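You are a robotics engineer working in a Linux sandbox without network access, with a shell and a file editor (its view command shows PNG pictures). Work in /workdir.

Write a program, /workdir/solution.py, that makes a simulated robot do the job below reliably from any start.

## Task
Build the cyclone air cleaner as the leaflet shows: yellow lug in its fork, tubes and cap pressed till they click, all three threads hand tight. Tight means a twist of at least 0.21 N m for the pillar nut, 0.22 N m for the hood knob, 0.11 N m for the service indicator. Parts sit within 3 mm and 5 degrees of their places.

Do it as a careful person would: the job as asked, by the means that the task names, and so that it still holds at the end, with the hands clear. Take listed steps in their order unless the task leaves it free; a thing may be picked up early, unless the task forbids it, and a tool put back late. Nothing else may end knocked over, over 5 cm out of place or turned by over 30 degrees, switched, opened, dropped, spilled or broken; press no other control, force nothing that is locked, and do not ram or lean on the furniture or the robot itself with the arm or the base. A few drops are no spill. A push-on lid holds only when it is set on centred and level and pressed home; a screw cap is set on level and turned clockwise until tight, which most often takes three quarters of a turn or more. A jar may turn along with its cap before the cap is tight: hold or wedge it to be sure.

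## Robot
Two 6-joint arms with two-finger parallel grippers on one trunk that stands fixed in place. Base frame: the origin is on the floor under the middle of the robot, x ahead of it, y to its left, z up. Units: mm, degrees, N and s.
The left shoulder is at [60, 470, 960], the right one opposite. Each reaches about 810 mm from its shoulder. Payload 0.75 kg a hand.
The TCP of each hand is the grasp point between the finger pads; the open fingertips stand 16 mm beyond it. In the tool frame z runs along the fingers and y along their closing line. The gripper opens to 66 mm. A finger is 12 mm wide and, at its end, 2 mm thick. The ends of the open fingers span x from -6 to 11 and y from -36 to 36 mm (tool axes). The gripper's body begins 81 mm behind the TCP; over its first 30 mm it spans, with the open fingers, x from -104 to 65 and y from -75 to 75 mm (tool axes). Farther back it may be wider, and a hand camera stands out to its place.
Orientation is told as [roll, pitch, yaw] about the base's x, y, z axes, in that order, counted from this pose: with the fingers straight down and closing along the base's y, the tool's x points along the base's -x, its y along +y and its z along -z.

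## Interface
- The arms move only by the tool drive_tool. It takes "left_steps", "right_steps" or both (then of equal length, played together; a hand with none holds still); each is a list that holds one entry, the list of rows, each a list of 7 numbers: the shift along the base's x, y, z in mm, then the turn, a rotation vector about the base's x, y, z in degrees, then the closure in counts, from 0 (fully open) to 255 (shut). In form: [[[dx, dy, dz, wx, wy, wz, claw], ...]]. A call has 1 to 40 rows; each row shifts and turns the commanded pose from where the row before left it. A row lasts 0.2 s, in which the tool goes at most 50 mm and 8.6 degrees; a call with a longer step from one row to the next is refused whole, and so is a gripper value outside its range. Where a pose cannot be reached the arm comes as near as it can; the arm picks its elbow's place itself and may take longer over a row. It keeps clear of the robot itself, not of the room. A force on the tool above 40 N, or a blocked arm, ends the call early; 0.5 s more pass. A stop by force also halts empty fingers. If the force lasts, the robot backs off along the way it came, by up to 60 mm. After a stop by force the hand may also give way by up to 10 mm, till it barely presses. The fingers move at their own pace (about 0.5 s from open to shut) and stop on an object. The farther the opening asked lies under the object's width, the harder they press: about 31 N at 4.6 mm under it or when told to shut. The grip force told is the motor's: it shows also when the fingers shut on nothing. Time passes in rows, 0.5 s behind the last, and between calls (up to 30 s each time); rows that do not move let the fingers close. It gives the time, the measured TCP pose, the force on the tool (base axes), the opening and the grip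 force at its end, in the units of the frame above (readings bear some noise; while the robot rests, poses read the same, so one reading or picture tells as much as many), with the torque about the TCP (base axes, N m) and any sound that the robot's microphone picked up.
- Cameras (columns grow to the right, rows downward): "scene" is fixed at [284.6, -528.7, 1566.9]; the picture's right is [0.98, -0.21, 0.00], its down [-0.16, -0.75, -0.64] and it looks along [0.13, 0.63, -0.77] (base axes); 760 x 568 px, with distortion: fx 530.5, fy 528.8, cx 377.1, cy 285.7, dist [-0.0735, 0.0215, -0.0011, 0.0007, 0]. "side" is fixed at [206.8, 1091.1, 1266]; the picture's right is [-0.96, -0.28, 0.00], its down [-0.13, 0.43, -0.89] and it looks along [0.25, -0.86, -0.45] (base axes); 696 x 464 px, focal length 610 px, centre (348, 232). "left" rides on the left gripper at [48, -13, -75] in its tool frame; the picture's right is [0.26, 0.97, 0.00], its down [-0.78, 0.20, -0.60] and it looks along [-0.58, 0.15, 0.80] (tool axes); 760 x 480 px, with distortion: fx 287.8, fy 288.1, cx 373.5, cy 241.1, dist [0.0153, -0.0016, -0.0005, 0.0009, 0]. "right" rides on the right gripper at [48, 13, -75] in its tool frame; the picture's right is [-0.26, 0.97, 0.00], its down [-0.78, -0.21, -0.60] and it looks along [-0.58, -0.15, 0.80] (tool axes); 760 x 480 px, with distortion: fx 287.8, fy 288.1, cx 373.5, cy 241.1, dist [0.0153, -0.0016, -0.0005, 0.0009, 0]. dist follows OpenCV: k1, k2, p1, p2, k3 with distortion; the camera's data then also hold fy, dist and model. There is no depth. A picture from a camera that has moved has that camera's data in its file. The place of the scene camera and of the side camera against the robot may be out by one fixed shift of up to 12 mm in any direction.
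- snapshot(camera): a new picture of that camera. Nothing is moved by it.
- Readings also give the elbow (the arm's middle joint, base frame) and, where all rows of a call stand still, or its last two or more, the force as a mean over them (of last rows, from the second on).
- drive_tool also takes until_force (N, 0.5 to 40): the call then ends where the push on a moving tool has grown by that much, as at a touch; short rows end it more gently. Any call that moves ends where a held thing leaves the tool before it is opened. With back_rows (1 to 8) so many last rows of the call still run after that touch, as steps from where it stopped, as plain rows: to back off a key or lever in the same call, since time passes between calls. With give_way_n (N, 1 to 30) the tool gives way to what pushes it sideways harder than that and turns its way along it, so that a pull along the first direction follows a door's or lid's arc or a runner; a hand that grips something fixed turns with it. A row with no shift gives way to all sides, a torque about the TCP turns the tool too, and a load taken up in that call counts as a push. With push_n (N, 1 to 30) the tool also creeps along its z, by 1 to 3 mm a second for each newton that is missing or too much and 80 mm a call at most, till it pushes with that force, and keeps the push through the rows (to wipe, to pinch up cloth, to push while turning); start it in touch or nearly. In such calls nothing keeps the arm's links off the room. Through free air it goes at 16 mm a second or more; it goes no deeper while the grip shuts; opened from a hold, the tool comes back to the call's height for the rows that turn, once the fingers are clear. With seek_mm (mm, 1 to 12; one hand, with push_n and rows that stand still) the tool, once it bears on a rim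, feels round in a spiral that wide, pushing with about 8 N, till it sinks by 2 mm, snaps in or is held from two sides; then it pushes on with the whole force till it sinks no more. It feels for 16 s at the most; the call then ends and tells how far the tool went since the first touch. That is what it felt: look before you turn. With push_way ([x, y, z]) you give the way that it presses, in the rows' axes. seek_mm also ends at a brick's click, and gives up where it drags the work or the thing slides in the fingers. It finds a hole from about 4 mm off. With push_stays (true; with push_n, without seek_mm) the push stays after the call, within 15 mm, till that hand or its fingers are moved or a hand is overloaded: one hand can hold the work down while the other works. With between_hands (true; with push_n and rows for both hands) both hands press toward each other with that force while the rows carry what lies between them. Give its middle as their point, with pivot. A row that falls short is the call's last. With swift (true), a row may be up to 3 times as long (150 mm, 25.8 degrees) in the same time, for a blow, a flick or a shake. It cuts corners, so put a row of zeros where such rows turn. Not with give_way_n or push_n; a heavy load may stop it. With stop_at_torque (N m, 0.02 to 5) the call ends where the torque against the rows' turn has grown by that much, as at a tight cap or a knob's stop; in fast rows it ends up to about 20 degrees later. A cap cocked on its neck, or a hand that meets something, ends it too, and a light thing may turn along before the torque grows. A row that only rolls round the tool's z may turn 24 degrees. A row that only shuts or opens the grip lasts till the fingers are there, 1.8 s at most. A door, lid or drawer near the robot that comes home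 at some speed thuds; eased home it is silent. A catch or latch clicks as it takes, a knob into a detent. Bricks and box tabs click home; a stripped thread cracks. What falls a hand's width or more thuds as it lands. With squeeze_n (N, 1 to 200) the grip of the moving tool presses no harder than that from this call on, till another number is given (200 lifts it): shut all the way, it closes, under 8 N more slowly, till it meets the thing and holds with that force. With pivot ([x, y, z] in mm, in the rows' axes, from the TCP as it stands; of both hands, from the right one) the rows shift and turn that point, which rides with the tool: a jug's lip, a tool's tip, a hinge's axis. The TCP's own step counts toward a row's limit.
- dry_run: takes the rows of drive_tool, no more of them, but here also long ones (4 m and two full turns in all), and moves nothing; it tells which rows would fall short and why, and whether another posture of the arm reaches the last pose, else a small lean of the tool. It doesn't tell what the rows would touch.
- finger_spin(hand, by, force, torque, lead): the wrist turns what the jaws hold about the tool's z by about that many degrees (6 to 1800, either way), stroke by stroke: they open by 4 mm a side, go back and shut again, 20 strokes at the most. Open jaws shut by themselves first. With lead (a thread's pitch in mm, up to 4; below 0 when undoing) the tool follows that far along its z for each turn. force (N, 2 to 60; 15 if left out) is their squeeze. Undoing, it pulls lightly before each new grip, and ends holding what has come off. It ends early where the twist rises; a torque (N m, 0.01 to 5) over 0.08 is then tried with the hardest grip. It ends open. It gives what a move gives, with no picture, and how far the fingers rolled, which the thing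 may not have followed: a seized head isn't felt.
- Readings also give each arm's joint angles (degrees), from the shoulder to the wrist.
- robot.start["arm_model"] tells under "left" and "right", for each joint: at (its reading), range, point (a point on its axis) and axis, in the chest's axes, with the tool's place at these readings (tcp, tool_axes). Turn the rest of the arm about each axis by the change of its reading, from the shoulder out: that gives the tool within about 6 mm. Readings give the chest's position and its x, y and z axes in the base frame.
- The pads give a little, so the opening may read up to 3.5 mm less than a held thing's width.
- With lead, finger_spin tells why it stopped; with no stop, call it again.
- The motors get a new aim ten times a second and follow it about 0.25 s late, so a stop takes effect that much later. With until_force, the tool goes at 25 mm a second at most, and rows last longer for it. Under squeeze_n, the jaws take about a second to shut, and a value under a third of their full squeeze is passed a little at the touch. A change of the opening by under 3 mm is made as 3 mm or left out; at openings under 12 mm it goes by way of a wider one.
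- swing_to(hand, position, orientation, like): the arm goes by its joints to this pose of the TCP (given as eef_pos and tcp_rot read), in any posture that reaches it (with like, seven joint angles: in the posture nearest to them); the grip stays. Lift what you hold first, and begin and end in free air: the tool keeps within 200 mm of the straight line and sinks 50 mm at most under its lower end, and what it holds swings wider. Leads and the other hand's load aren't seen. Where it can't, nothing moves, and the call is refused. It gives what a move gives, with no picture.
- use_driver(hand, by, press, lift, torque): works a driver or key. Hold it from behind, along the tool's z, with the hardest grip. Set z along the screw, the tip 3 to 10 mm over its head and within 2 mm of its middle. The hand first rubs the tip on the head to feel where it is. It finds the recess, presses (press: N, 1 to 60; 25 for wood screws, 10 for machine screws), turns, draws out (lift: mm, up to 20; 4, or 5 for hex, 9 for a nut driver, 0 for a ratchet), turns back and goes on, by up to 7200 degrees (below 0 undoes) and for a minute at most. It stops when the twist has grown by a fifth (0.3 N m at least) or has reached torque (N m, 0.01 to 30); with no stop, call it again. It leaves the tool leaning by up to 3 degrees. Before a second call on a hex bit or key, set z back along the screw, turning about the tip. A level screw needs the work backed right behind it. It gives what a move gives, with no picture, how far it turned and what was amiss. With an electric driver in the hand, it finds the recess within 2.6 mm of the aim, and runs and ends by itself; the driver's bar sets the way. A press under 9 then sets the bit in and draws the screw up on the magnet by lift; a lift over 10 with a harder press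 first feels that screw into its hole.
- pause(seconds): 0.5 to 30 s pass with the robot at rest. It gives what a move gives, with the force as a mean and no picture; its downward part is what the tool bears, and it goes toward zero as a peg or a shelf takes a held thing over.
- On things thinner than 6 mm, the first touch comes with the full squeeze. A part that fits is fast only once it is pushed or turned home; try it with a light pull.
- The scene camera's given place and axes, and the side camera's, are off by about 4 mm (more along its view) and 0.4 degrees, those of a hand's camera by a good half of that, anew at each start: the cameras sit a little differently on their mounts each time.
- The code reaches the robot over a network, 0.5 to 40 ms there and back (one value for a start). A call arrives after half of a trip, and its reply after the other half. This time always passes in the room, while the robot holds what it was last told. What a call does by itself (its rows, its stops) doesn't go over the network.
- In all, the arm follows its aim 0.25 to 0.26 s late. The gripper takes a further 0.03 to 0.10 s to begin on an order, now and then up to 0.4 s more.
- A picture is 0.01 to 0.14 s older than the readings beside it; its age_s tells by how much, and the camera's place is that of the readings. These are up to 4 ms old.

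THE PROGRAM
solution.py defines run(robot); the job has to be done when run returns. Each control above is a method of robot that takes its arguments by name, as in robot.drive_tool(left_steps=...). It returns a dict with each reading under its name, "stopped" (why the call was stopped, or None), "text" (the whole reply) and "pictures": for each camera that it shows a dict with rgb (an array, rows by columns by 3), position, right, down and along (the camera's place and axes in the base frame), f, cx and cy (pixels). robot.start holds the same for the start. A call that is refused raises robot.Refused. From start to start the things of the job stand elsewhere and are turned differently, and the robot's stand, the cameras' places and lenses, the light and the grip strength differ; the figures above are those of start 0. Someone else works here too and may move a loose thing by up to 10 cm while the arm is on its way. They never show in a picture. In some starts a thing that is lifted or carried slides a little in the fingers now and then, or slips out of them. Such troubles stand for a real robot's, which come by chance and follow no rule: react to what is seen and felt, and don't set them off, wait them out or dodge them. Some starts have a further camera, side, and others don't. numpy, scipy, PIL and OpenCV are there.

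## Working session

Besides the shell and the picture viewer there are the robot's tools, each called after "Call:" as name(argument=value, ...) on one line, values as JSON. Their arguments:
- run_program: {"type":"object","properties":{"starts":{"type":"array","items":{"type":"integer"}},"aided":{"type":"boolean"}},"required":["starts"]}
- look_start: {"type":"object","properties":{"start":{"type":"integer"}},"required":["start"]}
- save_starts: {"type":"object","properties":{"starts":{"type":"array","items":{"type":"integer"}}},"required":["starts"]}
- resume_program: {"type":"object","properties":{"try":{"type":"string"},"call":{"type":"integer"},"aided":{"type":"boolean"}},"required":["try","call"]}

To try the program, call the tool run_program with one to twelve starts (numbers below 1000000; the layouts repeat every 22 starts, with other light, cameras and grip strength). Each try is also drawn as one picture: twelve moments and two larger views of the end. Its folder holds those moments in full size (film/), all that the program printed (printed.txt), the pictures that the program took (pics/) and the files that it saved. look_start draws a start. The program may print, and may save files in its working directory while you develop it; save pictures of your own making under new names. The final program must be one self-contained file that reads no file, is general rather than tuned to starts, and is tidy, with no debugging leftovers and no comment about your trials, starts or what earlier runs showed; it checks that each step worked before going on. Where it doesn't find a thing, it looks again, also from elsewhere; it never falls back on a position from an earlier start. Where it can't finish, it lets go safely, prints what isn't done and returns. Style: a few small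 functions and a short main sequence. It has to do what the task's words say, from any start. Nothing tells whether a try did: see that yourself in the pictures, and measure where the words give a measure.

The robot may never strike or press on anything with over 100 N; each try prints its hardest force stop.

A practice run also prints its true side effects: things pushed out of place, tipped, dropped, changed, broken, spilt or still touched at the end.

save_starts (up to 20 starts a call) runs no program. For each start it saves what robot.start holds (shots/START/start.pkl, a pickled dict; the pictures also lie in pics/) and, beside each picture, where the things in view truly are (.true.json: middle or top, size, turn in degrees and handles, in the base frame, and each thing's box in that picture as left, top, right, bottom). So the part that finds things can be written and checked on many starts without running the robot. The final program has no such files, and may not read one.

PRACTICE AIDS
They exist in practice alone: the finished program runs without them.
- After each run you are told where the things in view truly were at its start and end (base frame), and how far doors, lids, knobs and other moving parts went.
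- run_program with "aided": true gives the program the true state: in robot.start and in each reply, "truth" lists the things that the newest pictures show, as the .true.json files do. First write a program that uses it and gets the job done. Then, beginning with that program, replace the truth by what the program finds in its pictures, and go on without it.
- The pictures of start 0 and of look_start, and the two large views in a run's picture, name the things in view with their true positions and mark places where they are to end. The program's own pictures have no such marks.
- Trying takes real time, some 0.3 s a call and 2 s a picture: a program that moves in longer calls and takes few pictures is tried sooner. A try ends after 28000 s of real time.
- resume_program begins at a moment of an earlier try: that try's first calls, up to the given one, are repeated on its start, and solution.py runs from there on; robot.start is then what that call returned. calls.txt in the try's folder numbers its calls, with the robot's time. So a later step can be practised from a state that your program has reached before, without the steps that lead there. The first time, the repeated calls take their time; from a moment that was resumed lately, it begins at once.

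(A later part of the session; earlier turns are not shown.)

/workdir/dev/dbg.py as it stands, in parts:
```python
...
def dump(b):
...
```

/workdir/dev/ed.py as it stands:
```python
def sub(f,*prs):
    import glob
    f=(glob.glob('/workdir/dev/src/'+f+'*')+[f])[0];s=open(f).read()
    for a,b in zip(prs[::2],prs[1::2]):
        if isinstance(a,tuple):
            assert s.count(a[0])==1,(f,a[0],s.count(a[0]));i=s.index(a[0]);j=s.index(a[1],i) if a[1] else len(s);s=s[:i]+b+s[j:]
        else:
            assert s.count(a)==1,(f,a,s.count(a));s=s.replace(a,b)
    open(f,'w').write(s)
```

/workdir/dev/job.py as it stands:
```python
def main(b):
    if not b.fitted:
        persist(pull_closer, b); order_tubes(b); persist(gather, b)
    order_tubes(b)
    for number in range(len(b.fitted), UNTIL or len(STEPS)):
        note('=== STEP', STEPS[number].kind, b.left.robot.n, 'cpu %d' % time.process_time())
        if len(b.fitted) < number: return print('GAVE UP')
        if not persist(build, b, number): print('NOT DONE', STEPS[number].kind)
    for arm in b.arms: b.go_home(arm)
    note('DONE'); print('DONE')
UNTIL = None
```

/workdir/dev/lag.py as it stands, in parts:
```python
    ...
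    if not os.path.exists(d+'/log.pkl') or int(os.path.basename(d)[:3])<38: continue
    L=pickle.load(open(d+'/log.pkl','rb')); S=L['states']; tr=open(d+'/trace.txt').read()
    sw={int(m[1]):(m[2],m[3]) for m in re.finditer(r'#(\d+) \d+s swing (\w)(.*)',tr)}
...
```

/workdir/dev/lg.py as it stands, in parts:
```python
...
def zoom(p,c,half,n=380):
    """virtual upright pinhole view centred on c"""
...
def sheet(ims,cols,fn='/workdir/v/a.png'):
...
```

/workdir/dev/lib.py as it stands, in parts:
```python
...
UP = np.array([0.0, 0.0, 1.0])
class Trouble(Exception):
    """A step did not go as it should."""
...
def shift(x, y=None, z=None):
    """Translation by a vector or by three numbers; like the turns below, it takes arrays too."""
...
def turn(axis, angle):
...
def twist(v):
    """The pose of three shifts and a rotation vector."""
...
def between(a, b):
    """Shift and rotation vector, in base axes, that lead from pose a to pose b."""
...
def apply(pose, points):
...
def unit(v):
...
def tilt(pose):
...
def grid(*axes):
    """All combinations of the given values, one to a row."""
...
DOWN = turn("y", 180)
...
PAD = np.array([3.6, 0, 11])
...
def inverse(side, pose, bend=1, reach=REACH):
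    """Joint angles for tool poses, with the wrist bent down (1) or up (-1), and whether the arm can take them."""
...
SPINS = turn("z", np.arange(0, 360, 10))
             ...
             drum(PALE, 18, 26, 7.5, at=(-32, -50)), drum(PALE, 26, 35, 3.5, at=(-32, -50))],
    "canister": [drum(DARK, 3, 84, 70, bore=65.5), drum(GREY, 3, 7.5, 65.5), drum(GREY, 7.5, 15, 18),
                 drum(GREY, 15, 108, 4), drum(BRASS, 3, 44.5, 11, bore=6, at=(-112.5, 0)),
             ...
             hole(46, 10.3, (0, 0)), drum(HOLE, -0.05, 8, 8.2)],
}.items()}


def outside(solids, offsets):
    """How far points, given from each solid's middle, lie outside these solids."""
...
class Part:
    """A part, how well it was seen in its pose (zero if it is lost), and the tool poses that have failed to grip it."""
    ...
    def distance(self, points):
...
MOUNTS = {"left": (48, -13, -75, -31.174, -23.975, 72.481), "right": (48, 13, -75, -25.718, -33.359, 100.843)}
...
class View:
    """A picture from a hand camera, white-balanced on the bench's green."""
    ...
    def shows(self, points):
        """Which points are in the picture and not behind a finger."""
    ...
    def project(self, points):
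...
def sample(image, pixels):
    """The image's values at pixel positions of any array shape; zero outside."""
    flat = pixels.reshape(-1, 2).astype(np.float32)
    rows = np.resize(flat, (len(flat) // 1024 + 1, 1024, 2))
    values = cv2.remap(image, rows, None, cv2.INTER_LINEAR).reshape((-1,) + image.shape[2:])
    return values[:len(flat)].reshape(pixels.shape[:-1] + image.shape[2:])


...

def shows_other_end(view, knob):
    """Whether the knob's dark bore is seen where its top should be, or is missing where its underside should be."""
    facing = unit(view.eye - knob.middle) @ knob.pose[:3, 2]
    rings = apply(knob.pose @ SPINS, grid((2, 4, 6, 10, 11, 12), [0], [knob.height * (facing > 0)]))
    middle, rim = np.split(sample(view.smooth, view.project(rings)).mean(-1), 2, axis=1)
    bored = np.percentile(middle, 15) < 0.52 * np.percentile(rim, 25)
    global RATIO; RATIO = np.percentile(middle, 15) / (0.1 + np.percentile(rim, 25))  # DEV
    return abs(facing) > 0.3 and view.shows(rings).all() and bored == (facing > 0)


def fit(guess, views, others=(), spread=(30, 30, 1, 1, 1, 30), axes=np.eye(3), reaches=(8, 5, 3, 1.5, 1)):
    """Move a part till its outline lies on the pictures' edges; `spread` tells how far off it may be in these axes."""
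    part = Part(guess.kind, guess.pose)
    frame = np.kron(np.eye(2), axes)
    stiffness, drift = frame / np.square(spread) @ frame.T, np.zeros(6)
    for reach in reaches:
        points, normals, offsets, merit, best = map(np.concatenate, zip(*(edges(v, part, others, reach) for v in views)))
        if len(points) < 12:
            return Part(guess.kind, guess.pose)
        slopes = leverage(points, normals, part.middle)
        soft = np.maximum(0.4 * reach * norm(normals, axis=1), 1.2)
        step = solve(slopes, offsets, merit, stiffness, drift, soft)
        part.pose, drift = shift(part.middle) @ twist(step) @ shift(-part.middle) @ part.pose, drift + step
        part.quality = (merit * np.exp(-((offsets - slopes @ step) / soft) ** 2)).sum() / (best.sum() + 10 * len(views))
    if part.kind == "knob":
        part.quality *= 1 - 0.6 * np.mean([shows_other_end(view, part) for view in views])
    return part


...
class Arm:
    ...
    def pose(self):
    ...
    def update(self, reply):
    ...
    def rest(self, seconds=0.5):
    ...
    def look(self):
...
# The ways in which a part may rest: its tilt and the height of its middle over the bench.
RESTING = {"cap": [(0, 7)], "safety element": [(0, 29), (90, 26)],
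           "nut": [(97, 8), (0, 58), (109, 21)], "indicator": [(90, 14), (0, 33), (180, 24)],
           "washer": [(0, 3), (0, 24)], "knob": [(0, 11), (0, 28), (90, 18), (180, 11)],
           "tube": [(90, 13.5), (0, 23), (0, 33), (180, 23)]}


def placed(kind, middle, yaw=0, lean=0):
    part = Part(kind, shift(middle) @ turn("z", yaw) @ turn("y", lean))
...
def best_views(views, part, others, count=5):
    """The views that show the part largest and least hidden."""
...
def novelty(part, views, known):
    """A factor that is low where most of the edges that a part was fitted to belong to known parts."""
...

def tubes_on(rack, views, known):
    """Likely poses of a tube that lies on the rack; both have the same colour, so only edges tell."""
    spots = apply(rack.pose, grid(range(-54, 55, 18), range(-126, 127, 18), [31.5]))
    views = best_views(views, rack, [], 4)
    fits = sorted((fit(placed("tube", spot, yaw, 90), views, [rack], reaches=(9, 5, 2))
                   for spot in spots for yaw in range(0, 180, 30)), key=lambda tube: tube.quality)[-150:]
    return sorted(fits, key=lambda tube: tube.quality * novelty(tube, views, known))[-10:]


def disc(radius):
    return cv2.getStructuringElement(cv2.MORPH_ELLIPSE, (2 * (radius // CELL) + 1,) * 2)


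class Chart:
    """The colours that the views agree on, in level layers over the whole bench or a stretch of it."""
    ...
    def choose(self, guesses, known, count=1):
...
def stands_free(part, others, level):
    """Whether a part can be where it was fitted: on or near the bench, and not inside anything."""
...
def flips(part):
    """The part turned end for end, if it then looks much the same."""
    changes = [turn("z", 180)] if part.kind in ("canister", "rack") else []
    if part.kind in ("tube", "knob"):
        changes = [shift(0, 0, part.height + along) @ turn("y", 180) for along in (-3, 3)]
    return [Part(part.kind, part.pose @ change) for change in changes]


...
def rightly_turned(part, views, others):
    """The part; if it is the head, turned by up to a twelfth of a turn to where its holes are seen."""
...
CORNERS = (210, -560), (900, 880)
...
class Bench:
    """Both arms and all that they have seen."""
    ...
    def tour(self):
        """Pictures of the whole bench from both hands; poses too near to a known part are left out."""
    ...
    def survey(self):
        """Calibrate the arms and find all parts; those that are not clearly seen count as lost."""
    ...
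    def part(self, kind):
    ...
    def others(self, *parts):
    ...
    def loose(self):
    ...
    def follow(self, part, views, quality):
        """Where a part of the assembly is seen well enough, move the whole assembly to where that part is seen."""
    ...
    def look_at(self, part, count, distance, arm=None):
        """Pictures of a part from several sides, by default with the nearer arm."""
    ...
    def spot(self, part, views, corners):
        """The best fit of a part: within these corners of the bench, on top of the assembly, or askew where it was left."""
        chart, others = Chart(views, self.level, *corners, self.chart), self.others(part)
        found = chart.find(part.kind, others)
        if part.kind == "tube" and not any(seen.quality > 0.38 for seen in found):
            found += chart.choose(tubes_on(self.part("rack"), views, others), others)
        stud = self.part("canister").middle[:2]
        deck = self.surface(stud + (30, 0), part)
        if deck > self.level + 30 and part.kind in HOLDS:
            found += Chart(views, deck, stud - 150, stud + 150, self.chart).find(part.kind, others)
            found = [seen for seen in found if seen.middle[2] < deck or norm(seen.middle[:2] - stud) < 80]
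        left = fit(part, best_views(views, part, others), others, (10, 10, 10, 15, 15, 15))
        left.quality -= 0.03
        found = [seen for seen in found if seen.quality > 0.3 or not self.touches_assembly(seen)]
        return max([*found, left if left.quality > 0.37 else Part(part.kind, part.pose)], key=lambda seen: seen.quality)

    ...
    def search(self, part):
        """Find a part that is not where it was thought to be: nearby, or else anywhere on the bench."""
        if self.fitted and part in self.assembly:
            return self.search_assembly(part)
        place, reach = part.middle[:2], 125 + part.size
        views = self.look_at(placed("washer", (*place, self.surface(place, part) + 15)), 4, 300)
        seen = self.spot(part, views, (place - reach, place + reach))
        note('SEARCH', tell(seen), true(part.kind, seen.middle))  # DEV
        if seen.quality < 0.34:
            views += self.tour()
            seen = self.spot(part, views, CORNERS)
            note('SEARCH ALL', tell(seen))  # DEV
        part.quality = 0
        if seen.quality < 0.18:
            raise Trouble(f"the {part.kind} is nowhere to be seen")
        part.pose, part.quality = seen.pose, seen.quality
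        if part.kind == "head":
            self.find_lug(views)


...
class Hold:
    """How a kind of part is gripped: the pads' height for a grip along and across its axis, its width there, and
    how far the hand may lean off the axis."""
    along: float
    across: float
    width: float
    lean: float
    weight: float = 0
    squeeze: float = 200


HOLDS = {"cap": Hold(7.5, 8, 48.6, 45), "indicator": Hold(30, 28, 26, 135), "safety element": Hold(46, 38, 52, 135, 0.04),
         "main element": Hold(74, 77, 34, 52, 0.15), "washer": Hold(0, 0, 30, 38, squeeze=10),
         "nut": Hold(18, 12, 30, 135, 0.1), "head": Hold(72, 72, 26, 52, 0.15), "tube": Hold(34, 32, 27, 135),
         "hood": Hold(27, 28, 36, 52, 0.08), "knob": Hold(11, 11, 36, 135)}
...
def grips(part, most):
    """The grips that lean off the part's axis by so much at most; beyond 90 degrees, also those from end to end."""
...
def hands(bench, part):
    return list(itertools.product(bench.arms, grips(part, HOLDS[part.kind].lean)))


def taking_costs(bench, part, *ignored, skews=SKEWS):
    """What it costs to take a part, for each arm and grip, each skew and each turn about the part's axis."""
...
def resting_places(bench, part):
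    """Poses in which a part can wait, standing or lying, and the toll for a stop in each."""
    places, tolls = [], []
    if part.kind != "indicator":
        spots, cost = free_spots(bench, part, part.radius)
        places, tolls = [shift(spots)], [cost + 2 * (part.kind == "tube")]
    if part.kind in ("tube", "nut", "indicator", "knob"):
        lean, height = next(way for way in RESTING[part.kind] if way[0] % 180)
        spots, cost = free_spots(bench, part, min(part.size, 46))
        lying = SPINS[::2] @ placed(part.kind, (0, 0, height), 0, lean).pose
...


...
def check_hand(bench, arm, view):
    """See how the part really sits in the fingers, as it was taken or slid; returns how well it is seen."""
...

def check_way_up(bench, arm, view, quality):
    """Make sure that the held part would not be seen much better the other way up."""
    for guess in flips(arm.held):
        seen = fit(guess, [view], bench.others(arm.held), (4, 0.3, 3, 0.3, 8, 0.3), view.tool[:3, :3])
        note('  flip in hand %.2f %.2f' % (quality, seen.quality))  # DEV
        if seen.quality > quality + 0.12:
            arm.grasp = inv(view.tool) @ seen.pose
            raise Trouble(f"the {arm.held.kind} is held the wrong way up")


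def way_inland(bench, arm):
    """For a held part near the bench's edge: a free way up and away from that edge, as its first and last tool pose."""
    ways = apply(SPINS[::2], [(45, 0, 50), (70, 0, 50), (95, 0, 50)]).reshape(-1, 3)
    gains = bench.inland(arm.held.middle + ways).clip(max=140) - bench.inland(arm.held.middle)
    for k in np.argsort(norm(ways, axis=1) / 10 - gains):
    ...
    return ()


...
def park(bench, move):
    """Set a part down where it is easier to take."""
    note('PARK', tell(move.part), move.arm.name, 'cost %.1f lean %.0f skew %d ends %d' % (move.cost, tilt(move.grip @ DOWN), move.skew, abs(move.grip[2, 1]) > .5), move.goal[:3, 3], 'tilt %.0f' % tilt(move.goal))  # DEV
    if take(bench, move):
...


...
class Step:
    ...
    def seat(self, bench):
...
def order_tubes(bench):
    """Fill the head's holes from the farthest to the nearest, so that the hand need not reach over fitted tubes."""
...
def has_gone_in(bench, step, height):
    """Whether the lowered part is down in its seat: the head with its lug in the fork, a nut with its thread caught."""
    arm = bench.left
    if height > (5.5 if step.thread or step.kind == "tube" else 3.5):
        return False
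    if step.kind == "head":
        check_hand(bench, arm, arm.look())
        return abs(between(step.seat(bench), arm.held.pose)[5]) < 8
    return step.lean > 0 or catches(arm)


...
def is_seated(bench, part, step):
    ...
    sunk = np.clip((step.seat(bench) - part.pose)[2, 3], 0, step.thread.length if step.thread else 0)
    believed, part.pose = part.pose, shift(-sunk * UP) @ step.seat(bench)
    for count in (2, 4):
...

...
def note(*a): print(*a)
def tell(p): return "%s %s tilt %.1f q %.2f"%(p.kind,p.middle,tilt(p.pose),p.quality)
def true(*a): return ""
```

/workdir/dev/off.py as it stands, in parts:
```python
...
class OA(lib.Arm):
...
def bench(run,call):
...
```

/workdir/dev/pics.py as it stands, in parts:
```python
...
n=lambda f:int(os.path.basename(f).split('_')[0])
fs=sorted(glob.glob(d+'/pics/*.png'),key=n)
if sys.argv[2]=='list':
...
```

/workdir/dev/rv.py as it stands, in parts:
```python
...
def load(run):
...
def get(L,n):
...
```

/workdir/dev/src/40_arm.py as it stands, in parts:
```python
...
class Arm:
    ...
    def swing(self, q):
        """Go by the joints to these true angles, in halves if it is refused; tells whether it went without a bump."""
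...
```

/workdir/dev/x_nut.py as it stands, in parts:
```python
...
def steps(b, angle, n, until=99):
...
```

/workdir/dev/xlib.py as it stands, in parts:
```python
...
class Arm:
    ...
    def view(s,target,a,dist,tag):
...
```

View /workdir/v/a.png

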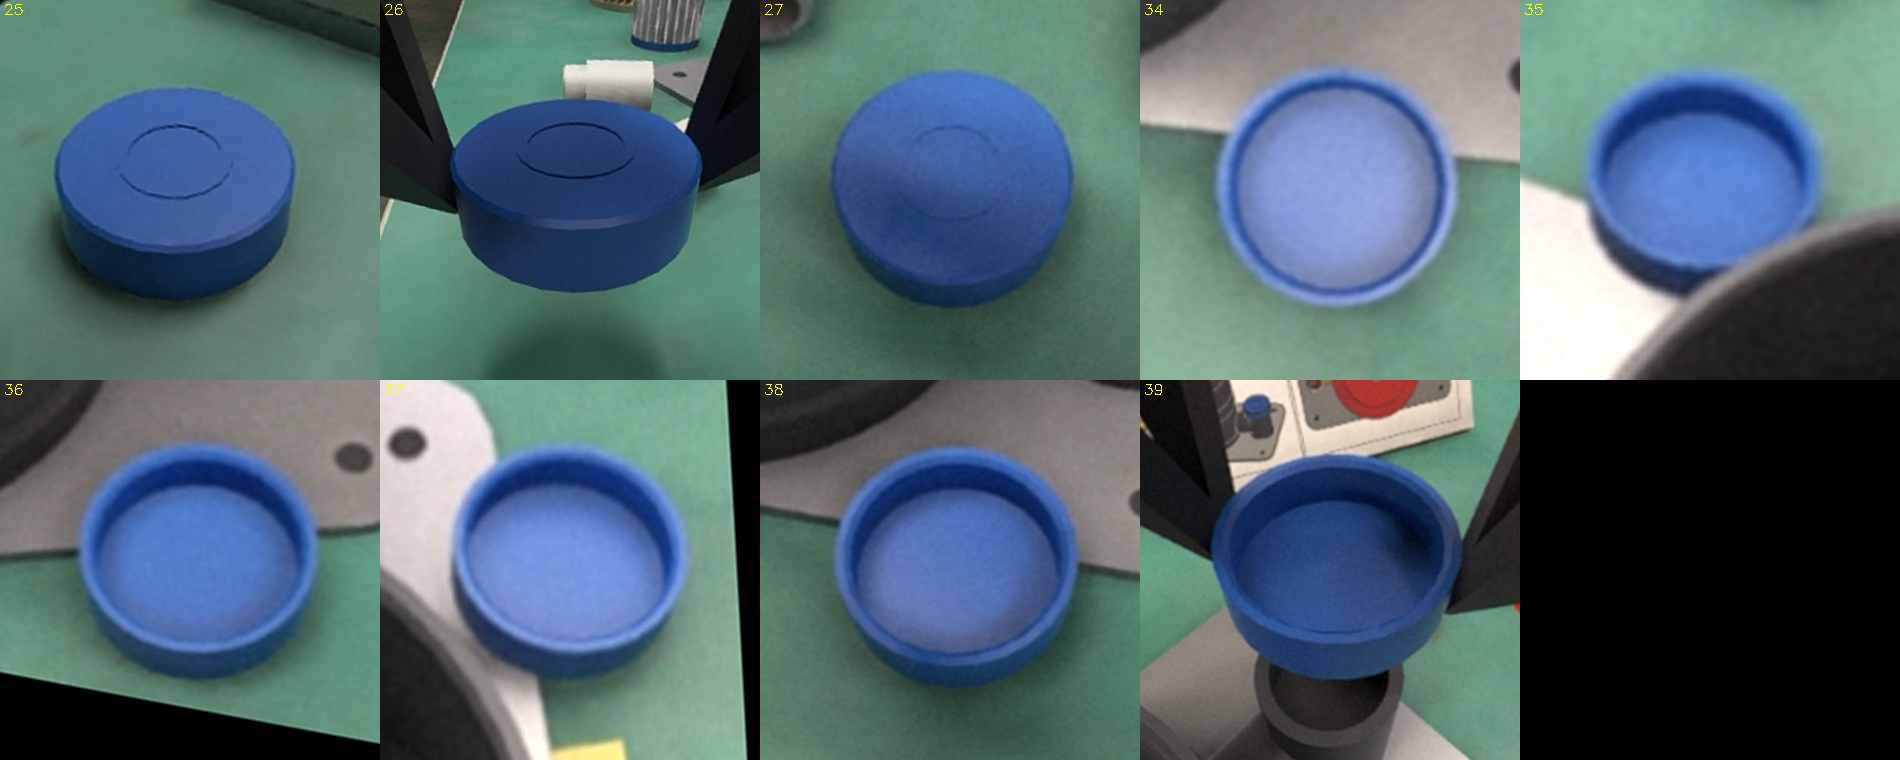

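```bash
cd /workdir/dev; export OMP_NUM_THREADS=1 OPENBLAS_NUM_THREADS=1; cat > t_cap.py <<'E'
from rv import *
import re
from lib import *
def ratio(view,part):
    facing = unit(view.eye - part.middle) @ part.pose[:3, 2]
    rings = apply(part.pose @ SPINS, grid((17.5,19,20.5, 2, 5, 8), [0], [part.height * (facing > 0)]))
    a, b = np.split(sample(view.smooth, view.project(rings)).mean(-1), 2, axis=1)
    return np.percentile(a,10)/np.median(b), view.shows(rings).all(), facing
out=[]
for d in sorted(glob.glob('/workdir/runs/05[024]_start*')):
    run=os.path.basename(d).replace('_start','_'); L=load(run); T=open(d+'/trace.txt').read().split('\n'); n=None; c=0
    for l in T:
        if ' view ' in l: n=int(l.split()[-1])
        if (l.startswith('  hover') or l.startswith('in hand') or l.startswith('SEARCH cap') or l.startswith('SEATED? cap')) and 'TRUE cap' in l and c<14:
            c+=1; tl=float(l.split()[l.split().index('tilt',l.split().index('TRUE'))+1])
            for m in ([n] if l[0]!='S' else [n-1,n]):
                v,P=get(L,m); p=[p for p in P if p.kind=='cap'][0]
                if l[0]=='S': p=placed('cap',np.array(l[l.index('[')+1:l.index(']')].split(),float))
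                s=fit(p,[v],[o for o in P if o.kind!='cap'],(20,20,1,2,2,30))
                if s.quality>0.25: out.append((tl>90,l[:7],run,m,*ratio(v,s)))
for up in (0,1):
    for k in ('  hover','in hand','SEARCH ','SEATED?'):
        r=sorted((round(o[4],2),o[2],o[3]) for o in out if o[0]==up and o[1]==k and o[5])
        print(up,k,len(r),sum(o[0]==up and o[1]==k for o in out),r[:4] if not up else [x[0] for x in r])
E
timeout 570 python t_cap.py 2>&1 | sed 's/np.float64//g'; cat /workdir/runs/0{4[5-9],5[0-4]}_start*/trace.txt | python3 -c "
import sys,re,collections,numpy as np
D=collections.defaultdict(list);first=False
for l in sys.stdin:
    if l.startswith('  gap'): first=True
    if l.startswith('in hand') and first:
        first=False;m=re.match(r'in hand q (\S+) (\S+) .*?\] .*?\] ([a-z ]+) \[',l);D[m[3]].append(max(float(m[1]),float(m[2])))
for k,v in D.items(): print(k,len(v),np.sort(v)[:7],np.median(v))"
```

```text
Traceback (most recent call last):
  File "/workdir/dev/t_cap.py", line 11, in <module>
    run=os.path.basename(d).replace('_start','_'); L=load(run); T=open(d+'/trace.txt').read().split('\n'); n=None; c=0
        ^^
NameError: name 'os' is not defined. Did you forget to import 'os'?
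nut 238 [0.05 0.09 0.13 0.14 0.16 0.16 0.16] 0.39
tube 774 [0.13 0.15 0.17 0.17 0.17 0.17 0.18] 0.56
hood 130 [0.44 0.5  0.54 0.55 0.55 0.56 0.56] 0.65
cap 158 [0.29 0.31 0.33 0.34 0.37 0.37 0.39] 0.56
indicator 155 [0.08 0.37 0.37 0.39 0.4  0.41 0.41] 0.51
safety element 113 [0.04 0.46 0.47 0.48 0.48 0.48 0.48] 0.55
main element 79 [0.47 0.47 0.47 0.48 0.5  0.52 0.52] 0.61
washer 120 [0.01 0.33 0.35 0.37 0.37 0.37 0.37] 0.5
head 70 [0.43 0.44 0.45 0.46 0.46 0.46 0.47] 0.51
knob 124 [0.17 0.17 0.19 0.2  0.24 0.29 0.3 ] 0.41
```

```bash
cd /workdir/dev; export OMP_NUM_THREADS=1 OPENBLAS_NUM_THREADS=1; sed -i 's/^import re$/import re,os/' t_cap.py; timeout 570 python t_cap.py 2>&1 | sed 's/np.float64//g'
```

```text
0   hover 58 58 [((0.57), '050_60', 27), ((0.68), '054_138', 27), ((0.71), '050_62', 33), ((0.71), '050_64', 34)]
0 in hand 59 59 [((0.46), '052_121', 28), ((0.54), '050_62', 34), ((0.56), '050_60', 26), ((0.56), '050_60', 29)]
0 SEARCH  2 2 [((0.94), '050_64', 30), ((0.94), '050_64', 31)]
0 SEATED? 54 54 [((0.79), '052_121', 31), ((0.83), '054_136', 27), ((0.87), '050_66', 31), ((0.87), '050_70', 27)]
1   hover 1 1 [(0.38)]
1 in hand 7 7 [(0.49), (0.5), (0.51), (0.51), (0.53), (0.54), (0.57)]
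1 SEARCH  2 2 [(0.37), (0.4)]
1 SEATED? 0 0 []
```

```bash
cd /workdir/dev; export OMP_NUM_THREADS=1 OPENBLAS_NUM_THREADS=1; cat > replay.py <<'E'
"""calibrated views from the pictures of an untraced run"""
from off import *
import json,os
from lib import *
from PIL import Image
def replay(run):
    d='/workdir/runs/'+run.replace('_','_start'); num=lambda f:int(os.path.basename(f).split('_')[0])
    fs={num(f):f for f in glob.glob(d+'/pics/*.png') if num(f)>0}
    b=lib.Bench.__new__(lib.Bench);b.arms=b.left,b.right=OA('left'),OA('right');b.parts=[];b.fitted=[];b.reserved=[];b.steps=lib.STEPS
    def view(n):
        f=fs[n]; j=json.load(open(f[:-4]+'.json')); a=b.right if 'right' in f else b.left
        cam=np.eye(4); R=np.c_[j['right'],j['down'],j['along']]; u,_,w=np.linalg.svd(R); cam[:3,:3]=u@w; cam[:3,3]=j['position']
        a.read=inverse(a.side,cam@inv(twist(MOUNTS[a.name])))[0]; a.gap=66
        return View(a,dict(j,rgb=np.array(Image.open(f).convert('RGB'))))
    fn=f'/workdir/dev/cache/r{run}.pkl'
    if os.path.exists(fn):
        P,b.level,ch,b.skyline,b.area,E=pickle.load(open(fn,'rb')); b.parts=[Part(*p) for p in P]; b.chart=Chart.__new__(Chart); b.chart.__dict__.update(ch)
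        for a,e in zip(b.arms,E): a.error=e
    else:
        b.tour=lambda:[view(n) for n in sorted(fs)[:20]]; b.find_lug=lambda v:None; b.survey()
        pickle.dump(([(p.kind,p.pose,p.quality) for p in b.parts],b.level,{k:v for k,v in b.chart.__dict__.items() if k in('level','low','cells','bench')},b.skyline,b.area,[a.error for a in b.arms]),open(fn,'wb'))
    return b,view,sorted(fs)
def assemble(b,xy,yaw,count,views):
    c=b.part('canister'); c.pose=shift(*xy,c.pose[2,3])@turn('z',yaw); order_tubes(b)
    for st in b.steps[:count]:
        p=[p for p in b.loose() if p.kind==st.kind][0]; p.pose=shift(0,0,-(st.thread.length if st.thread else 0))@st.seat(b); b.fitted.append(p)
    b.follow(c,views,0.1); b.follow(c,views,0.1)
E
cat > t136.py <<'E'
from replay import *
import time
b,view,ns=replay('053_136'); V=[view(n) for n in (1106,1111,1115,1120)]; T=[view(n) for n in ns if 1126<=n<=1184]
assemble(b,(491,343),134,12,[V[1],T[1],T[7]])
p=[p for p in b.loose() if p.kind=='tube'][0]; p.pose=placed('tube',(480,150,900)).pose
print([x.kind for x in b.loose()])
for g in (placed('tube',(531,266,767)),placed('tube',(531,266,767),0,180)):
    s=fit(g,best_views(V+T,g,b.others(p)),b.others(p),(20,20,6,1,1,30)); print(tell(s),stands_free(s,b.others(p),b.level),novelty(s,best_views(V+T,g,b.others(p)),b.others(p)))
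    q=Part('tube',s.pose); b.parts[b.parts.index(p)]=q; c=taking_costs(b,q); k=np.unravel_index(c.argmin(),c.shape); print('take',c.min(),hands(b,q)[k[0]][0].name,tilt(hands(b,q)[k[0]][1]@DOWN)); b.parts[b.parts.index(q)]=p
t=time.process_time(); print(tell(b.spot(p,V+T,CORNERS)),time.process_time()-t)
E
timeout 570 python t136.py 2>&1 | tail -12
```

```text
  follow canister q 0.32 [ 3.23 -5.96  0.68]
  follow canister q 0.52 [ 2.51 -2.36 -0.07]
['hood', 'knob', 'tube']
tube [532.4  265.25 765.2 ] tilt 0.9 q 0.30 True 1.0
take 9.523999162561132 left 51.999999999999986
tube [534.37 263.09 766.73] tilt 179.3 q 0.36 True 1.0
take 12.085555588159403 left 135.00000000000003
tube [ 376.16 -140.18  768.85] tilt 89.7 q 0.16 108.520596039
```

```bash
cd /workdir/dev; export OMP_NUM_THREADS=1 OPENBLAS_NUM_THREADS=1; python - <<'E'
s=open('t_cap.py').read()
a=s.index("    rings =");b=s.index("out=[]")
s=s[:a]+'''    depths = np.array([0, 2, 4, 6, 12.5])
    rings = apply(part.pose @ SPINS, np.c_[(22.8, 21.3, 21.3, 21.3, 17), 0 * depths, part.height - depths if facing > 0 else depths])
    rings = rings[norm(rings[:, 0] - view.eye, axis=1).argsort()[-12:]]
    shade = sample(view.smooth, view.project(rings)).mean(-1)
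    return np.median(shade[:,1:4].min(1) / (1+shade[:, [0, 4]].min(1))), view.shows(rings).all(), facing
'''+s[b:]
s=s.replace("'/workdir/runs/05[024]_start*'","'/workdir/runs/05[024]_start*')+glob.glob('/workdir/runs/04[89]_start*'").replace("r[:4]","r[:3]")
s=s.replace("for up in (0,1):","""    for m in range(20):
        v,P=get(L,m); p=[p for p in P if p.kind=='cap'][0]
        if v.shows(p.middle) and m%2==int(run[-1])%2:
            out.append((0,'survey',run,m,*ratio(v,p)))
for up in (0,1):""").replace("'SEATED?'):","'SEATED?','survey'):")
open('t_cap.py','w').write(s)
E
timeout 570 python t_cap.py 2>&1 | sed 's/np.float64//g'
```

```text
Traceback (most recent call last):
  File "/workdir/dev/t_cap.py", line 13, in <module>
    run=os.path.basename(d).replace('_start','_'); L=load(run); T=open(d+'/trace.txt').read().split('\n'); n=None; c=0
                                                     ~~~~^^^^^
  File "/workdir/dev/rv.py", line 4, in load
    return pickle.load(open(glob.glob(f'/workdir/runs/{run}*/log.pkl' if '_' not in run else f'/workdir/runs/{run.replace("_","_start")}/log.pkl')[0],'rb'))
                            ~~~~~~~~~~~~~~~~~~~~~~~~~~~~~~~~~~~~~~~~~~~~~~~~~~~~~~~~~~~~~~~~~~~~~~~~~~~~~~~~~~~~~~~~~~~~~~~~~~~~~~~~~~~~~~~~~~~~~~^^^
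IndexError: list index out of range
```

```bash
cd /workdir/dev; export OMP_NUM_THREADS=1 OPENBLAS_NUM_THREADS=1; sed -i "s|^    run=os.path.basename(d)|    if not os.path.exists(d+'/log.pkl'): continue\n    run=os.path.basename(d)|" t_cap.py; timeout 570 python t_cap.py 2>&1 | sed 's/np.float64//g'
```

```text
0   hover 96 96 [((0.99), '048_24', 25), ((0.99), '049_52', 30), ((0.99), '050_64', 34)]
0 in hand 102 102 [((0.95), '052_119', 24), ((0.97), '049_51', 28), ((0.97), '049_53', 24)]
0 SEARCH  4 4 [((1.01), '049_52', 26), ((1.02), '049_52', 27), ((1.02), '050_64', 30)]
0 SEATED? 92 92 [((1.0), '048_22', 33), ((1.0), '048_28', 36), ((1.0), '048_35', 28)]
0 survey 238 255 [((0.96), '054_135', 19), ((0.97), '050_69', 19), ((0.97), '052_113', 13)]
1   hover 1 1 [(0.45)]
1 in hand 7 7 [(0.61), (0.62), (0.65), (0.65), (0.65), (0.67), (0.68)]
1 SEARCH  2 2 [(0.43), (0.5)]
1 SEATED? 0 0 []
1 survey 0 0 []
```

```bash
cd /workdir/dev; export OMP_NUM_THREADS=1 OPENBLAS_NUM_THREADS=1; sed -i 's/def view(n):/def view(n,gap=66):/; s/a.gap=66$/a.gap=gap/' replay.py; cat > t138.py <<'E'
from replay import *
b,view,ns=replay('053_138'); V=[view(n) for n in (507,510)]
assemble(b,(491,230),-71,4,V); c=b.part('canister'); print(c.pose[:3,3])
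w=b.part('washer'); seat=b.steps[4].seat(b); ims=[]
for n in [n for n in ns if 525<=n<=669]:
    v=view(n,27.5); g=Part('washer',shift(apply(v.tool,PAD)[0]-6*UP))
    s=fit(g,[v],b.others(w),(4,4,4,3,3,1)); k=fit(c,[v],b.others(c,w)+[s],(4,4,.3,.01,.01,1))
    print(n,'q%.2f'%s.quality,(s.pose-seat)[:3,3].round(1),'tilt %.0f'%tilt(s.pose),'can q%.2f'%k.quality,(k.pose-c.pose)[:2,3].round(1),'lean %.0f'%tilt(v.tool@DOWN))
    if n in(525,535,542,550,562,569,577,584,637,652): ims.append(lab(zoom(v,s.middle-8*UP,30),str(n)))
sheet(ims,5,s=.8)
E
timeout 570 python t138.py 2>&1 | tail -20; sed -n '/^5[2-9][0-9] /p' /workdir/runs/053_start138/calls.txt | cut -d' ' -f4 | cut -c1 | tr -d '\n'
```

```text
  follow canister q 0.42 [-2.21 -0.53 -4.83]
  follow canister q 0.45 [-0.06  0.06 -0.19]
[488.73 229.53 740.55]
525 q0.43 [ 1.8 -0.2 42.9] tilt 1 can q0.41 [-0.1 -0.3] lean 30
535 q0.50 [ 0.7 -1.  11.7] tilt 2 can q0.35 [-0.3 -0.1] lean 30
542 q0.48 [ 0.5 -1.2 11.7] tilt 2 can q0.36 [-0.5 -0.1] lean 30
550 q0.53 [-1.  -0.6 13.4] tilt 1 can q0.40 [-0.9  0.2] lean 29
562 q0.47 [ 0.5 -0.7  9.4] tilt 1 can q0.36 [-0.5 -0. ] lean 29
569 q0.53 [ 0.5 -1.3 12.5] tilt 1 can q0.40 [-0.5 -0.1] lean 28
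577 q0.44 [ 0.5 -1.1 10.2] tilt 1 can q0.37 [-0.7  0.2] lean 28
584 q0.49 [ 0.5 -0.8 11.5] tilt 1 can q0.37 [-0.6  0.2] lean 29
592 q0.54 [ 0.4 -0.5 12.9] tilt 1 can q0.38 [-0.3  0.2] lean 28
600 q0.44 [-0.3 -0.8 11.3] tilt 1 can q0.38 [-0.4 -0. ] lean 29
609 q0.49 [ 0.7 -0.4 12.1] tilt 1 can q0.37 [-0.2  0. ] lean 29
618 q0.47 [-1.4 -0.9 11.3] tilt 1 can q0.39 [-0.8 -0.1] lean 28
627 q0.49 [-0.1 -0.3 12.2] tilt 1 can q0.36 [-0.5  0.4] lean 28
637 q0.54 [-0.6 -1.6 12.7] tilt 1 can q0.37 [-0.6  0.2] lean 29
652 q0.49 [-1.5  0.2 12.3] tilt 1 can q0.35 [-1.3  0.7] lean 28
669 q0.42 [ 0.4 -0.4 10.3] tilt 1 can q0.33 [-0.9  0.8] lean 28
dddpsddddddpsdddddpsdddddpsddddddpsdddddddpsdddddddpsddddddpsddddddddpsddddddddd
```

View /workdir/v/a.png

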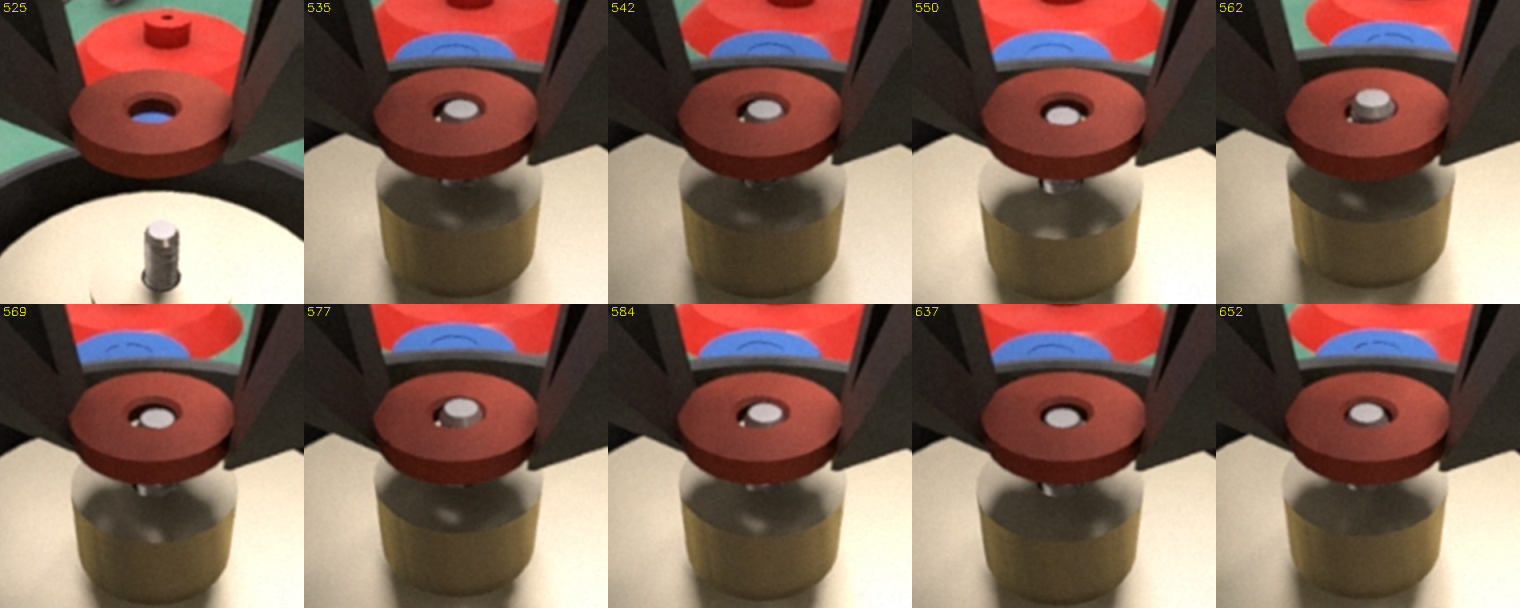

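```bash
cd /workdir/dev; export OMP_NUM_THREADS=1 OPENBLAS_NUM_THREADS=1; python - <<'E'
from ed import sub
sub('30', ('def shows_other_end(','def fit('), '''def shows_other_end(view, part):
    """Whether a knob's dark bore or a cap's dark inner wall is seen where its top should be, or is missing where its
    underside should be."""
    facing = unit(view.eye - part.middle) @ part.pose[:3, 2]
    radii, depths = np.array(PROBES[part.kind])
    rings = apply(part.pose @ SPINS, np.c_[radii, 0 * radii, part.height - depths if facing > 0 else depths])
    if part.kind == "cap":
        rings = rings[norm(rings[:, 0] - view.eye, axis=1).argsort()[-12:]]
    inner, outer = np.split(sample(view.smooth, view.project(rings)).mean(-1), [3], axis=1)
    hollow = (np.median(inner.min(1) / (1 + outer.min(1))) < 0.82 if part.kind == "cap"
              else np.percentile(inner, 15) < 0.52 * np.percentile(outer, 25))
    return abs(facing) > 0.3 and view.shows(rings).all() and hollow == (facing > 0)


''', '''    if part.kind == "knob":
        part.quality *=''','''    if part.kind in PROBES:
        part.quality *=''')
sub('20', '''}.items()}
''','''}.items()}
# Radii and depths of circles on a part's hollow end: three that lie in the shade, then some that are lit.
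PROBES = {"knob": [(2, 4, 6, 10, 11, 12), (0, 0, 0, 0, 0, 0)], "cap": [(21.3, 21.3, 21.3, 22.8, 17), (2, 4, 6, 0, 12.5)]}
''')
sub('55', '"cap": [(0, 7)],','"cap": [(0, 7), (90, 24.3)],', '''    if part.kind in ("tube", "knob"):
        changes = [shift(0, 0, part.height + along) @ turn("y", 180) for along in (-3, 3)]''','''    if part.kind in ("tube", "knob", "cap"):
        changes = [shift(0, 0, part.height + along) @ turn("y", 180) for along in (-3, 3)]''',
('def tubes_on(','def disc('), '''def tubes_on(base, views, known):
    """Likely poses of a tube on the rack or on the canister's plate; they are as pale as it is, so only edges tell."""
    (length, width, _), top = np.subtract(BOARDS[base.kind], 11), BOARDS[base.kind][2]
    spots, fits = apply(base.pose, grid(np.arange(-length, length + 1, 17), np.arange(-width, width + 1, 17), [top])), []
    for spot in spots[base.distance(spots + 20 * UP) > 8]:
        ways = [placed("tube", spot + 13.5 * UP, yaw, 90) for yaw in range(0, 180, 30)] + [placed("tube", spot + 23 * UP)]
        near = best_views(views, ways[0], known, 4)
        fits += [fit(way, near, [base], reaches=(9, 5, 2)) for way in ways]
    fits = sorted(fits, key=lambda tube: tube.quality)[-150:]
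    return sorted(fits, key=lambda tube: tube.quality * novelty(tube, best_views(views, tube, known, 4), known))[-10:]


''', '''(0, 33), (180, 23)]}
''','''(0, 33), (180, 23)]}
# Half the length, half the width and the height of the boards that a part may fall on.
BOARDS = {"rack": (65, 140, 18), "canister": (140, 75, 3)}
''')
sub('60', '''        if part.kind == "tube" and not any(seen.quality > 0.38 for seen in found):
            found += chart.choose(tubes_on(self.part("rack"), views, others), others)
''','''        for board in BOARDS:
            if part.kind == "tube" and not any(seen.quality > 0.38 for seen in found):
                found += chart.choose(tubes_on(self.part(board), views, others), others)
''', '''            views += self.tour()
''','''            views += self.tour()
            if part.kind in HOLDS:
                views += self.look_at(self.part("canister"), 5, 300, self.left)
''')
sub('70', '''    return list(itertools.product(bench.arms, grips(part, HOLDS[part.kind].lean)))''',
'''    return list(itertools.product(bench.arms, grips(part, HOLDS[part.kind].lean if part.pose[2, 2] > 0.5 else 135)))''',
'''    if part.kind in ("tube", "nut", "indicator", "knob"):
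        lean,''','''    if part.kind in ("tube", "nut", "indicator", "knob") or part.kind == "cap" and part.pose[2, 2] < 0.5:
        lean,''', "how far the hand may lean off the axis.","how far the hand may lean off the axis while the part is upright.")
sub('75', ('def check_way_up(','def way_inland('), '''def check_way_up(bench, arm, view, quality):
    """Make sure that the held part would not be seen much better the other way up, or swung round between the pads."""
    part, pads = arm.held, view.tool @ shift(PAD)
    swung = pads @ turn("y", np.arange(-90, 91, 15)) @ inv(pads) @ part.pose if quality < 0.24 else []
    fits = [fit(guess, [view], bench.others(part), (4, 0.3, 3, 0.3, 8, 0.3), view.tool[:3, :3])
            for guess in flips(part) + [Part(part.kind, pose) for pose in swung]]
    seen = max(fits, key=lambda fitted: fitted.quality, default=None)
    if seen: note('  turned in hand %.2f %.2f tilt %.0f' % (quality, seen.quality, tilt(seen.pose)))  # DEV
    if seen and seen.quality > quality + 0.12:
        part.pose, arm.grasp = seen.pose, inv(view.tool) @ seen.pose
        raise Trouble(f"the {part.kind} is not held the right way up")


''')
sub('80', '''    """Whether the lowered part is down in its seat: the head with its lug in the fork, a nut with its thread caught."""
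    arm = bench.left
''','''    """Whether the lowered part is down in its seat: the head with its lug in the fork, a nut with its thread caught.

    The fingertips may keep the washer a little over its seat; level and well down the stud, it slides the rest.
    """
    arm = bench.left
    if step.kind == "washer" and 3.5 < height < 10:
        return check_hand(bench, arm, arm.look()) > 0.3 and (arm.held.pose - step.seat(bench))[2, 3] < 10
''')
E
python mk.py job.py; cat > t_turn.py <<'E'
from off import *
import re,os
from lib import *
lib.note=lambda *a:print(*a,end=' ')
class B:
    def others(s,*p): return [o for o in s.parts if o not in p]
for d in sorted(glob.glob('/workdir/runs/04[7-9]_start*')+glob.glob('/workdir/runs/05[0-5]_start*')):
    if not os.path.exists(d+'/log.pkl'): continue
    run=os.path.basename(d).replace('_start','_'); L=None; c={}
    for l in open(d+'/trace.txt'):
        if ' view ' in l: n=int(l.split()[-1])
        m=re.match(r'in hand q (\S+) (\S+) .*?\] .*?\] ([a-z ]+) \[.*?tilt (\S+)',l)
        if m and max(float(m[1]),float(m[2]))<0.24 and c.setdefault(m[3],0)<2:
            c[m[3]]+=1; L=L or load(run); v,P=get(L,n); b=B(); b.parts=P; a=v.arm; a.held=v.held; a.grasp=inv(v.tool)@v.held.pose
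            lib.note=lambda *a:None; q=check_hand(b,a,v) if 0 else max(float(m[1]),float(m[2])); lib.note=lambda *a:print(*a,end=' ')
            print(run,n,m[3],'believed',m[4],'TRUE',l.split('tilt')[-1].split()[0] if 'TRUE' in l else '?',end='')
            try: check_way_up(b,a,v,q); print()
            except Trouble: print('RAISE')
E
timeout 570 python t_turn.py 2>&1 | sed 's/turned in hand//'
```

```text
047_10 108 nut believed 0.5 TRUE 3   0.21 0.22 tilt 1 
047_18 151 tube believed 0.9 TRUE 3   0.23 0.23 tilt 3 
047_18 152 tube believed 1.2 TRUE 3   0.11 0.17 tilt 8 
047_23 59 nut believed 1.3 TRUE 3   0.19 0.19 tilt 2 
047_23 90 tube believed 89.9 TRUE 89   0.18 0.20 tilt 90 
047_33 66 nut believed 1.2 TRUE 1   0.18 0.20 tilt 2 
047_7 65 nut believed 1.3 TRUE 6   0.16 0.15 tilt 1 
048_24 57 nut believed 0.7 TRUE 2   0.20 0.20 tilt 1 
048_24 121 knob believed 17.6 TRUE 31   0.17 0.24 tilt 67 
048_30 61 nut believed 1.1 TRUE 2   0.19 0.21 tilt 1 
048_35 86 nut believed 1.1 TRUE 109   0.09 0.12 tilt 28 
048_35 87 nut believed 0.6 TRUE 109   0.05 0.05 tilt 15 
048_39 58 nut believed 0.6 TRUE 1   0.20 0.23 tilt 0 
048_39 118 tube believed 0.8 TRUE 179   0.23 0.18 tilt 159 
049_50 55 safety element believed 1.2 TRUE 0   0.04 0.17 tilt 110 RAISE
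049_50 74 nut believed 1.6 TRUE 3   0.23 0.24 tilt 2 
049_52 73 nut believed 0.9 TRUE 1   0.20 0.20 tilt 0 
049_53 56 washer believed 0.5 TRUE 12   0.20 0.62 tilt 12 RAISE
049_53 57 washer believed 0.0 TRUE 10   0.19 0.56 tilt 10 RAISE
050_61 52 washer believed 5.2 TRUE 0   0.01 0.00 tilt 85 
050_64 82 washer believed 0.4 TRUE 42   0.11 0.38 tilt 42 RAISE
050_64 83 washer believed 1.0 TRUE 42   0.12 0.45 tilt 42 RAISE
050_64 125 nut believed 0.6 TRUE 2   0.19 0.21 tilt 1 
050_66 64 nut believed 0.6 TRUE 2   0.22 0.16 tilt 1 
050_67 64 nut believed 1.2 TRUE 2   0.18 0.18 tilt 1 
050_68 544 nut believed 97.4 TRUE 97   0.05 0.16 tilt 129 
050_69 65 nut believed 0.9 TRUE 2   0.23 0.21 tilt 2 
050_76 91 indicator believed 22.2 TRUE 16   0.08 0.13 tilt 7 
050_76 92 indicator believed 0.8 TRUE 15   0.05 0.16 tilt 6 
050_76 146 nut believed 1.9 TRUE 3   0.16 0.17 tilt 2 
052_106 68 nut believed 0.7 TRUE 7   0.13 0.30 tilt 6 RAISE
052_112 92 nut believed 0.8 TRUE 1   0.22 0.21 tilt 1 
052_112 154 knob believed 11.7 TRUE 25   0.20 0.39 tilt 25 RAISE
052_113 66 nut believed 1.3 TRUE 3   0.20 0.18 tilt 1 
052_116 56 nut believed 1.3 TRUE 2   0.23 0.19 tilt 2 
052_118 53 washer believed 0.3 TRUE 29   0.17 0.49 tilt 27 RAISE
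052_118 54 washer believed 0.2 TRUE 28   0.18 0.50 tilt 27 RAISE
052_118 140 nut believed 0.9 TRUE 4   0.16 0.26 tilt 4 
052_119 56 washer believed 0.8 TRUE 32   0.14 0.40 tilt 32 RAISE
052_119 57 washer believed 0.3 TRUE 32   0.17 0.41 tilt 148 RAISE
052_120 68 nut believed 1.4 TRUE 5   0.18 0.20 tilt 2 
052_68 147 knob believed 11.2 TRUE 25   0.19 0.27 tilt 25 
054_135 67 nut believed 1.0 TRUE 3   0.21 0.22 tilt 1 
054_137 66 nut believed 1.0 TRUE 2   0.23 0.20 tilt 1 
055_135 3 hood believed 0.2 TRUE 53   0.06 0.49 tilt 53 RAISE
055_135 4 hood believed 2.8 TRUE 50   0.07 0.49 tilt 50 RAISE
```

```bash
cd /workdir/dev; export OMP_NUM_THREADS=1 OPENBLAS_NUM_THREADS=1; timeout 570 python t136.py 2>&1 | tail -1
```

```text
tube [535.73 260.27 764.08] tilt 179.8 q 0.55 165.113206439
```

```bash
cd /workdir/dev; export OMP_NUM_THREADS=1 OPENBLAS_NUM_THREADS=1; python - <<'E'
from ed import sub
sub('75', ('def check_hand(','def way_inland('), '''def seen_held(bench, part, view, guesses):
    """The best fit of a held part from these guesses; between the pads it can only slide and swing."""
    fits = [fit(guess, [view], bench.others(part), (4, 0.3, 3, 0.3, 8, 0.3), view.tool[:3, :3]) for guess in guesses]
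    return max(fits, key=lambda seen: seen.quality, default=Part(part.kind, part.pose))


def check_hand(bench, arm, view):
    """See how the part really sits in the fingers, as it was taken, slid or swung; returns how well it is seen."""
    part, pads = arm.held, view.tool @ shift(PAD)
    part.pose = rightly_turned(Part(part.kind, view.tool @ arm.grasp), [view], bench.others(part)).pose
    tipping = 0.2 if part.kind == "washer" else 8
    firm, slid = (fit(part, [view], bench.others(part), spread, view.tool[:3, :3], reaches) for spread, reaches in (
        ((0.7, 0.2, 0.3, 0.2, 0.5, 0.2), (3, 2, 1, 1)), ((4, 0.3, 3, 0.3, tipping, 0.3), (8, 5, 3, 2, 1, 1))))
    seen, angle = slid if slid.quality > 1.1 * firm.quality + 0.03 else firm, 0
    if seen.quality < 0.24:
        poses = pads @ turn("y", np.arange(-75, 76, 15)) @ inv(pads) @ part.pose
        swung = seen_held(bench, part, view, [Part(part.kind, pose) for pose in poses])
        if swung.quality > max(seen.quality + 0.12, 0.28):
            seen, angle = swung, norm(between(part.pose, swung.pose)[3:])
            note('  swung %.0f q %.2f' % (angle, swung.quality))  # DEV
    note('in hand q %.2f %.2f' % (firm.quality, slid.quality), *[between(arm.grasp, inv(view.tool) @ s.pose) for s in (firm, slid)], tell(seen), true(part.kind, seen.middle))  # DEV
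    if seen.quality > 0.12:
        part.pose, arm.grasp = seen.pose, inv(view.tool) @ seen.pose
    if angle > 20:
        raise Trouble(f"the {part.kind} has swung round in the fingers")
    return seen.quality


def check_way_up(bench, arm, view, quality):
    """Make sure that the held part would not be seen much better the other way up."""
    seen = seen_held(bench, arm.held, view, flips(arm.held))
    if seen.quality: note('  flip in hand %.2f %.2f' % (quality, seen.quality))  # DEV
    if seen.quality > quality + 0.12:
        arm.grasp = inv(view.tool) @ seen.pose
        raise Trouble(f"the {seen.kind} is held the wrong way up")


''')
E
sed -i 's/^UNTIL = None/UNTIL = 1/' job.py; python mk.py job.py 054_start138 162
```

```text
resume at call 160
```

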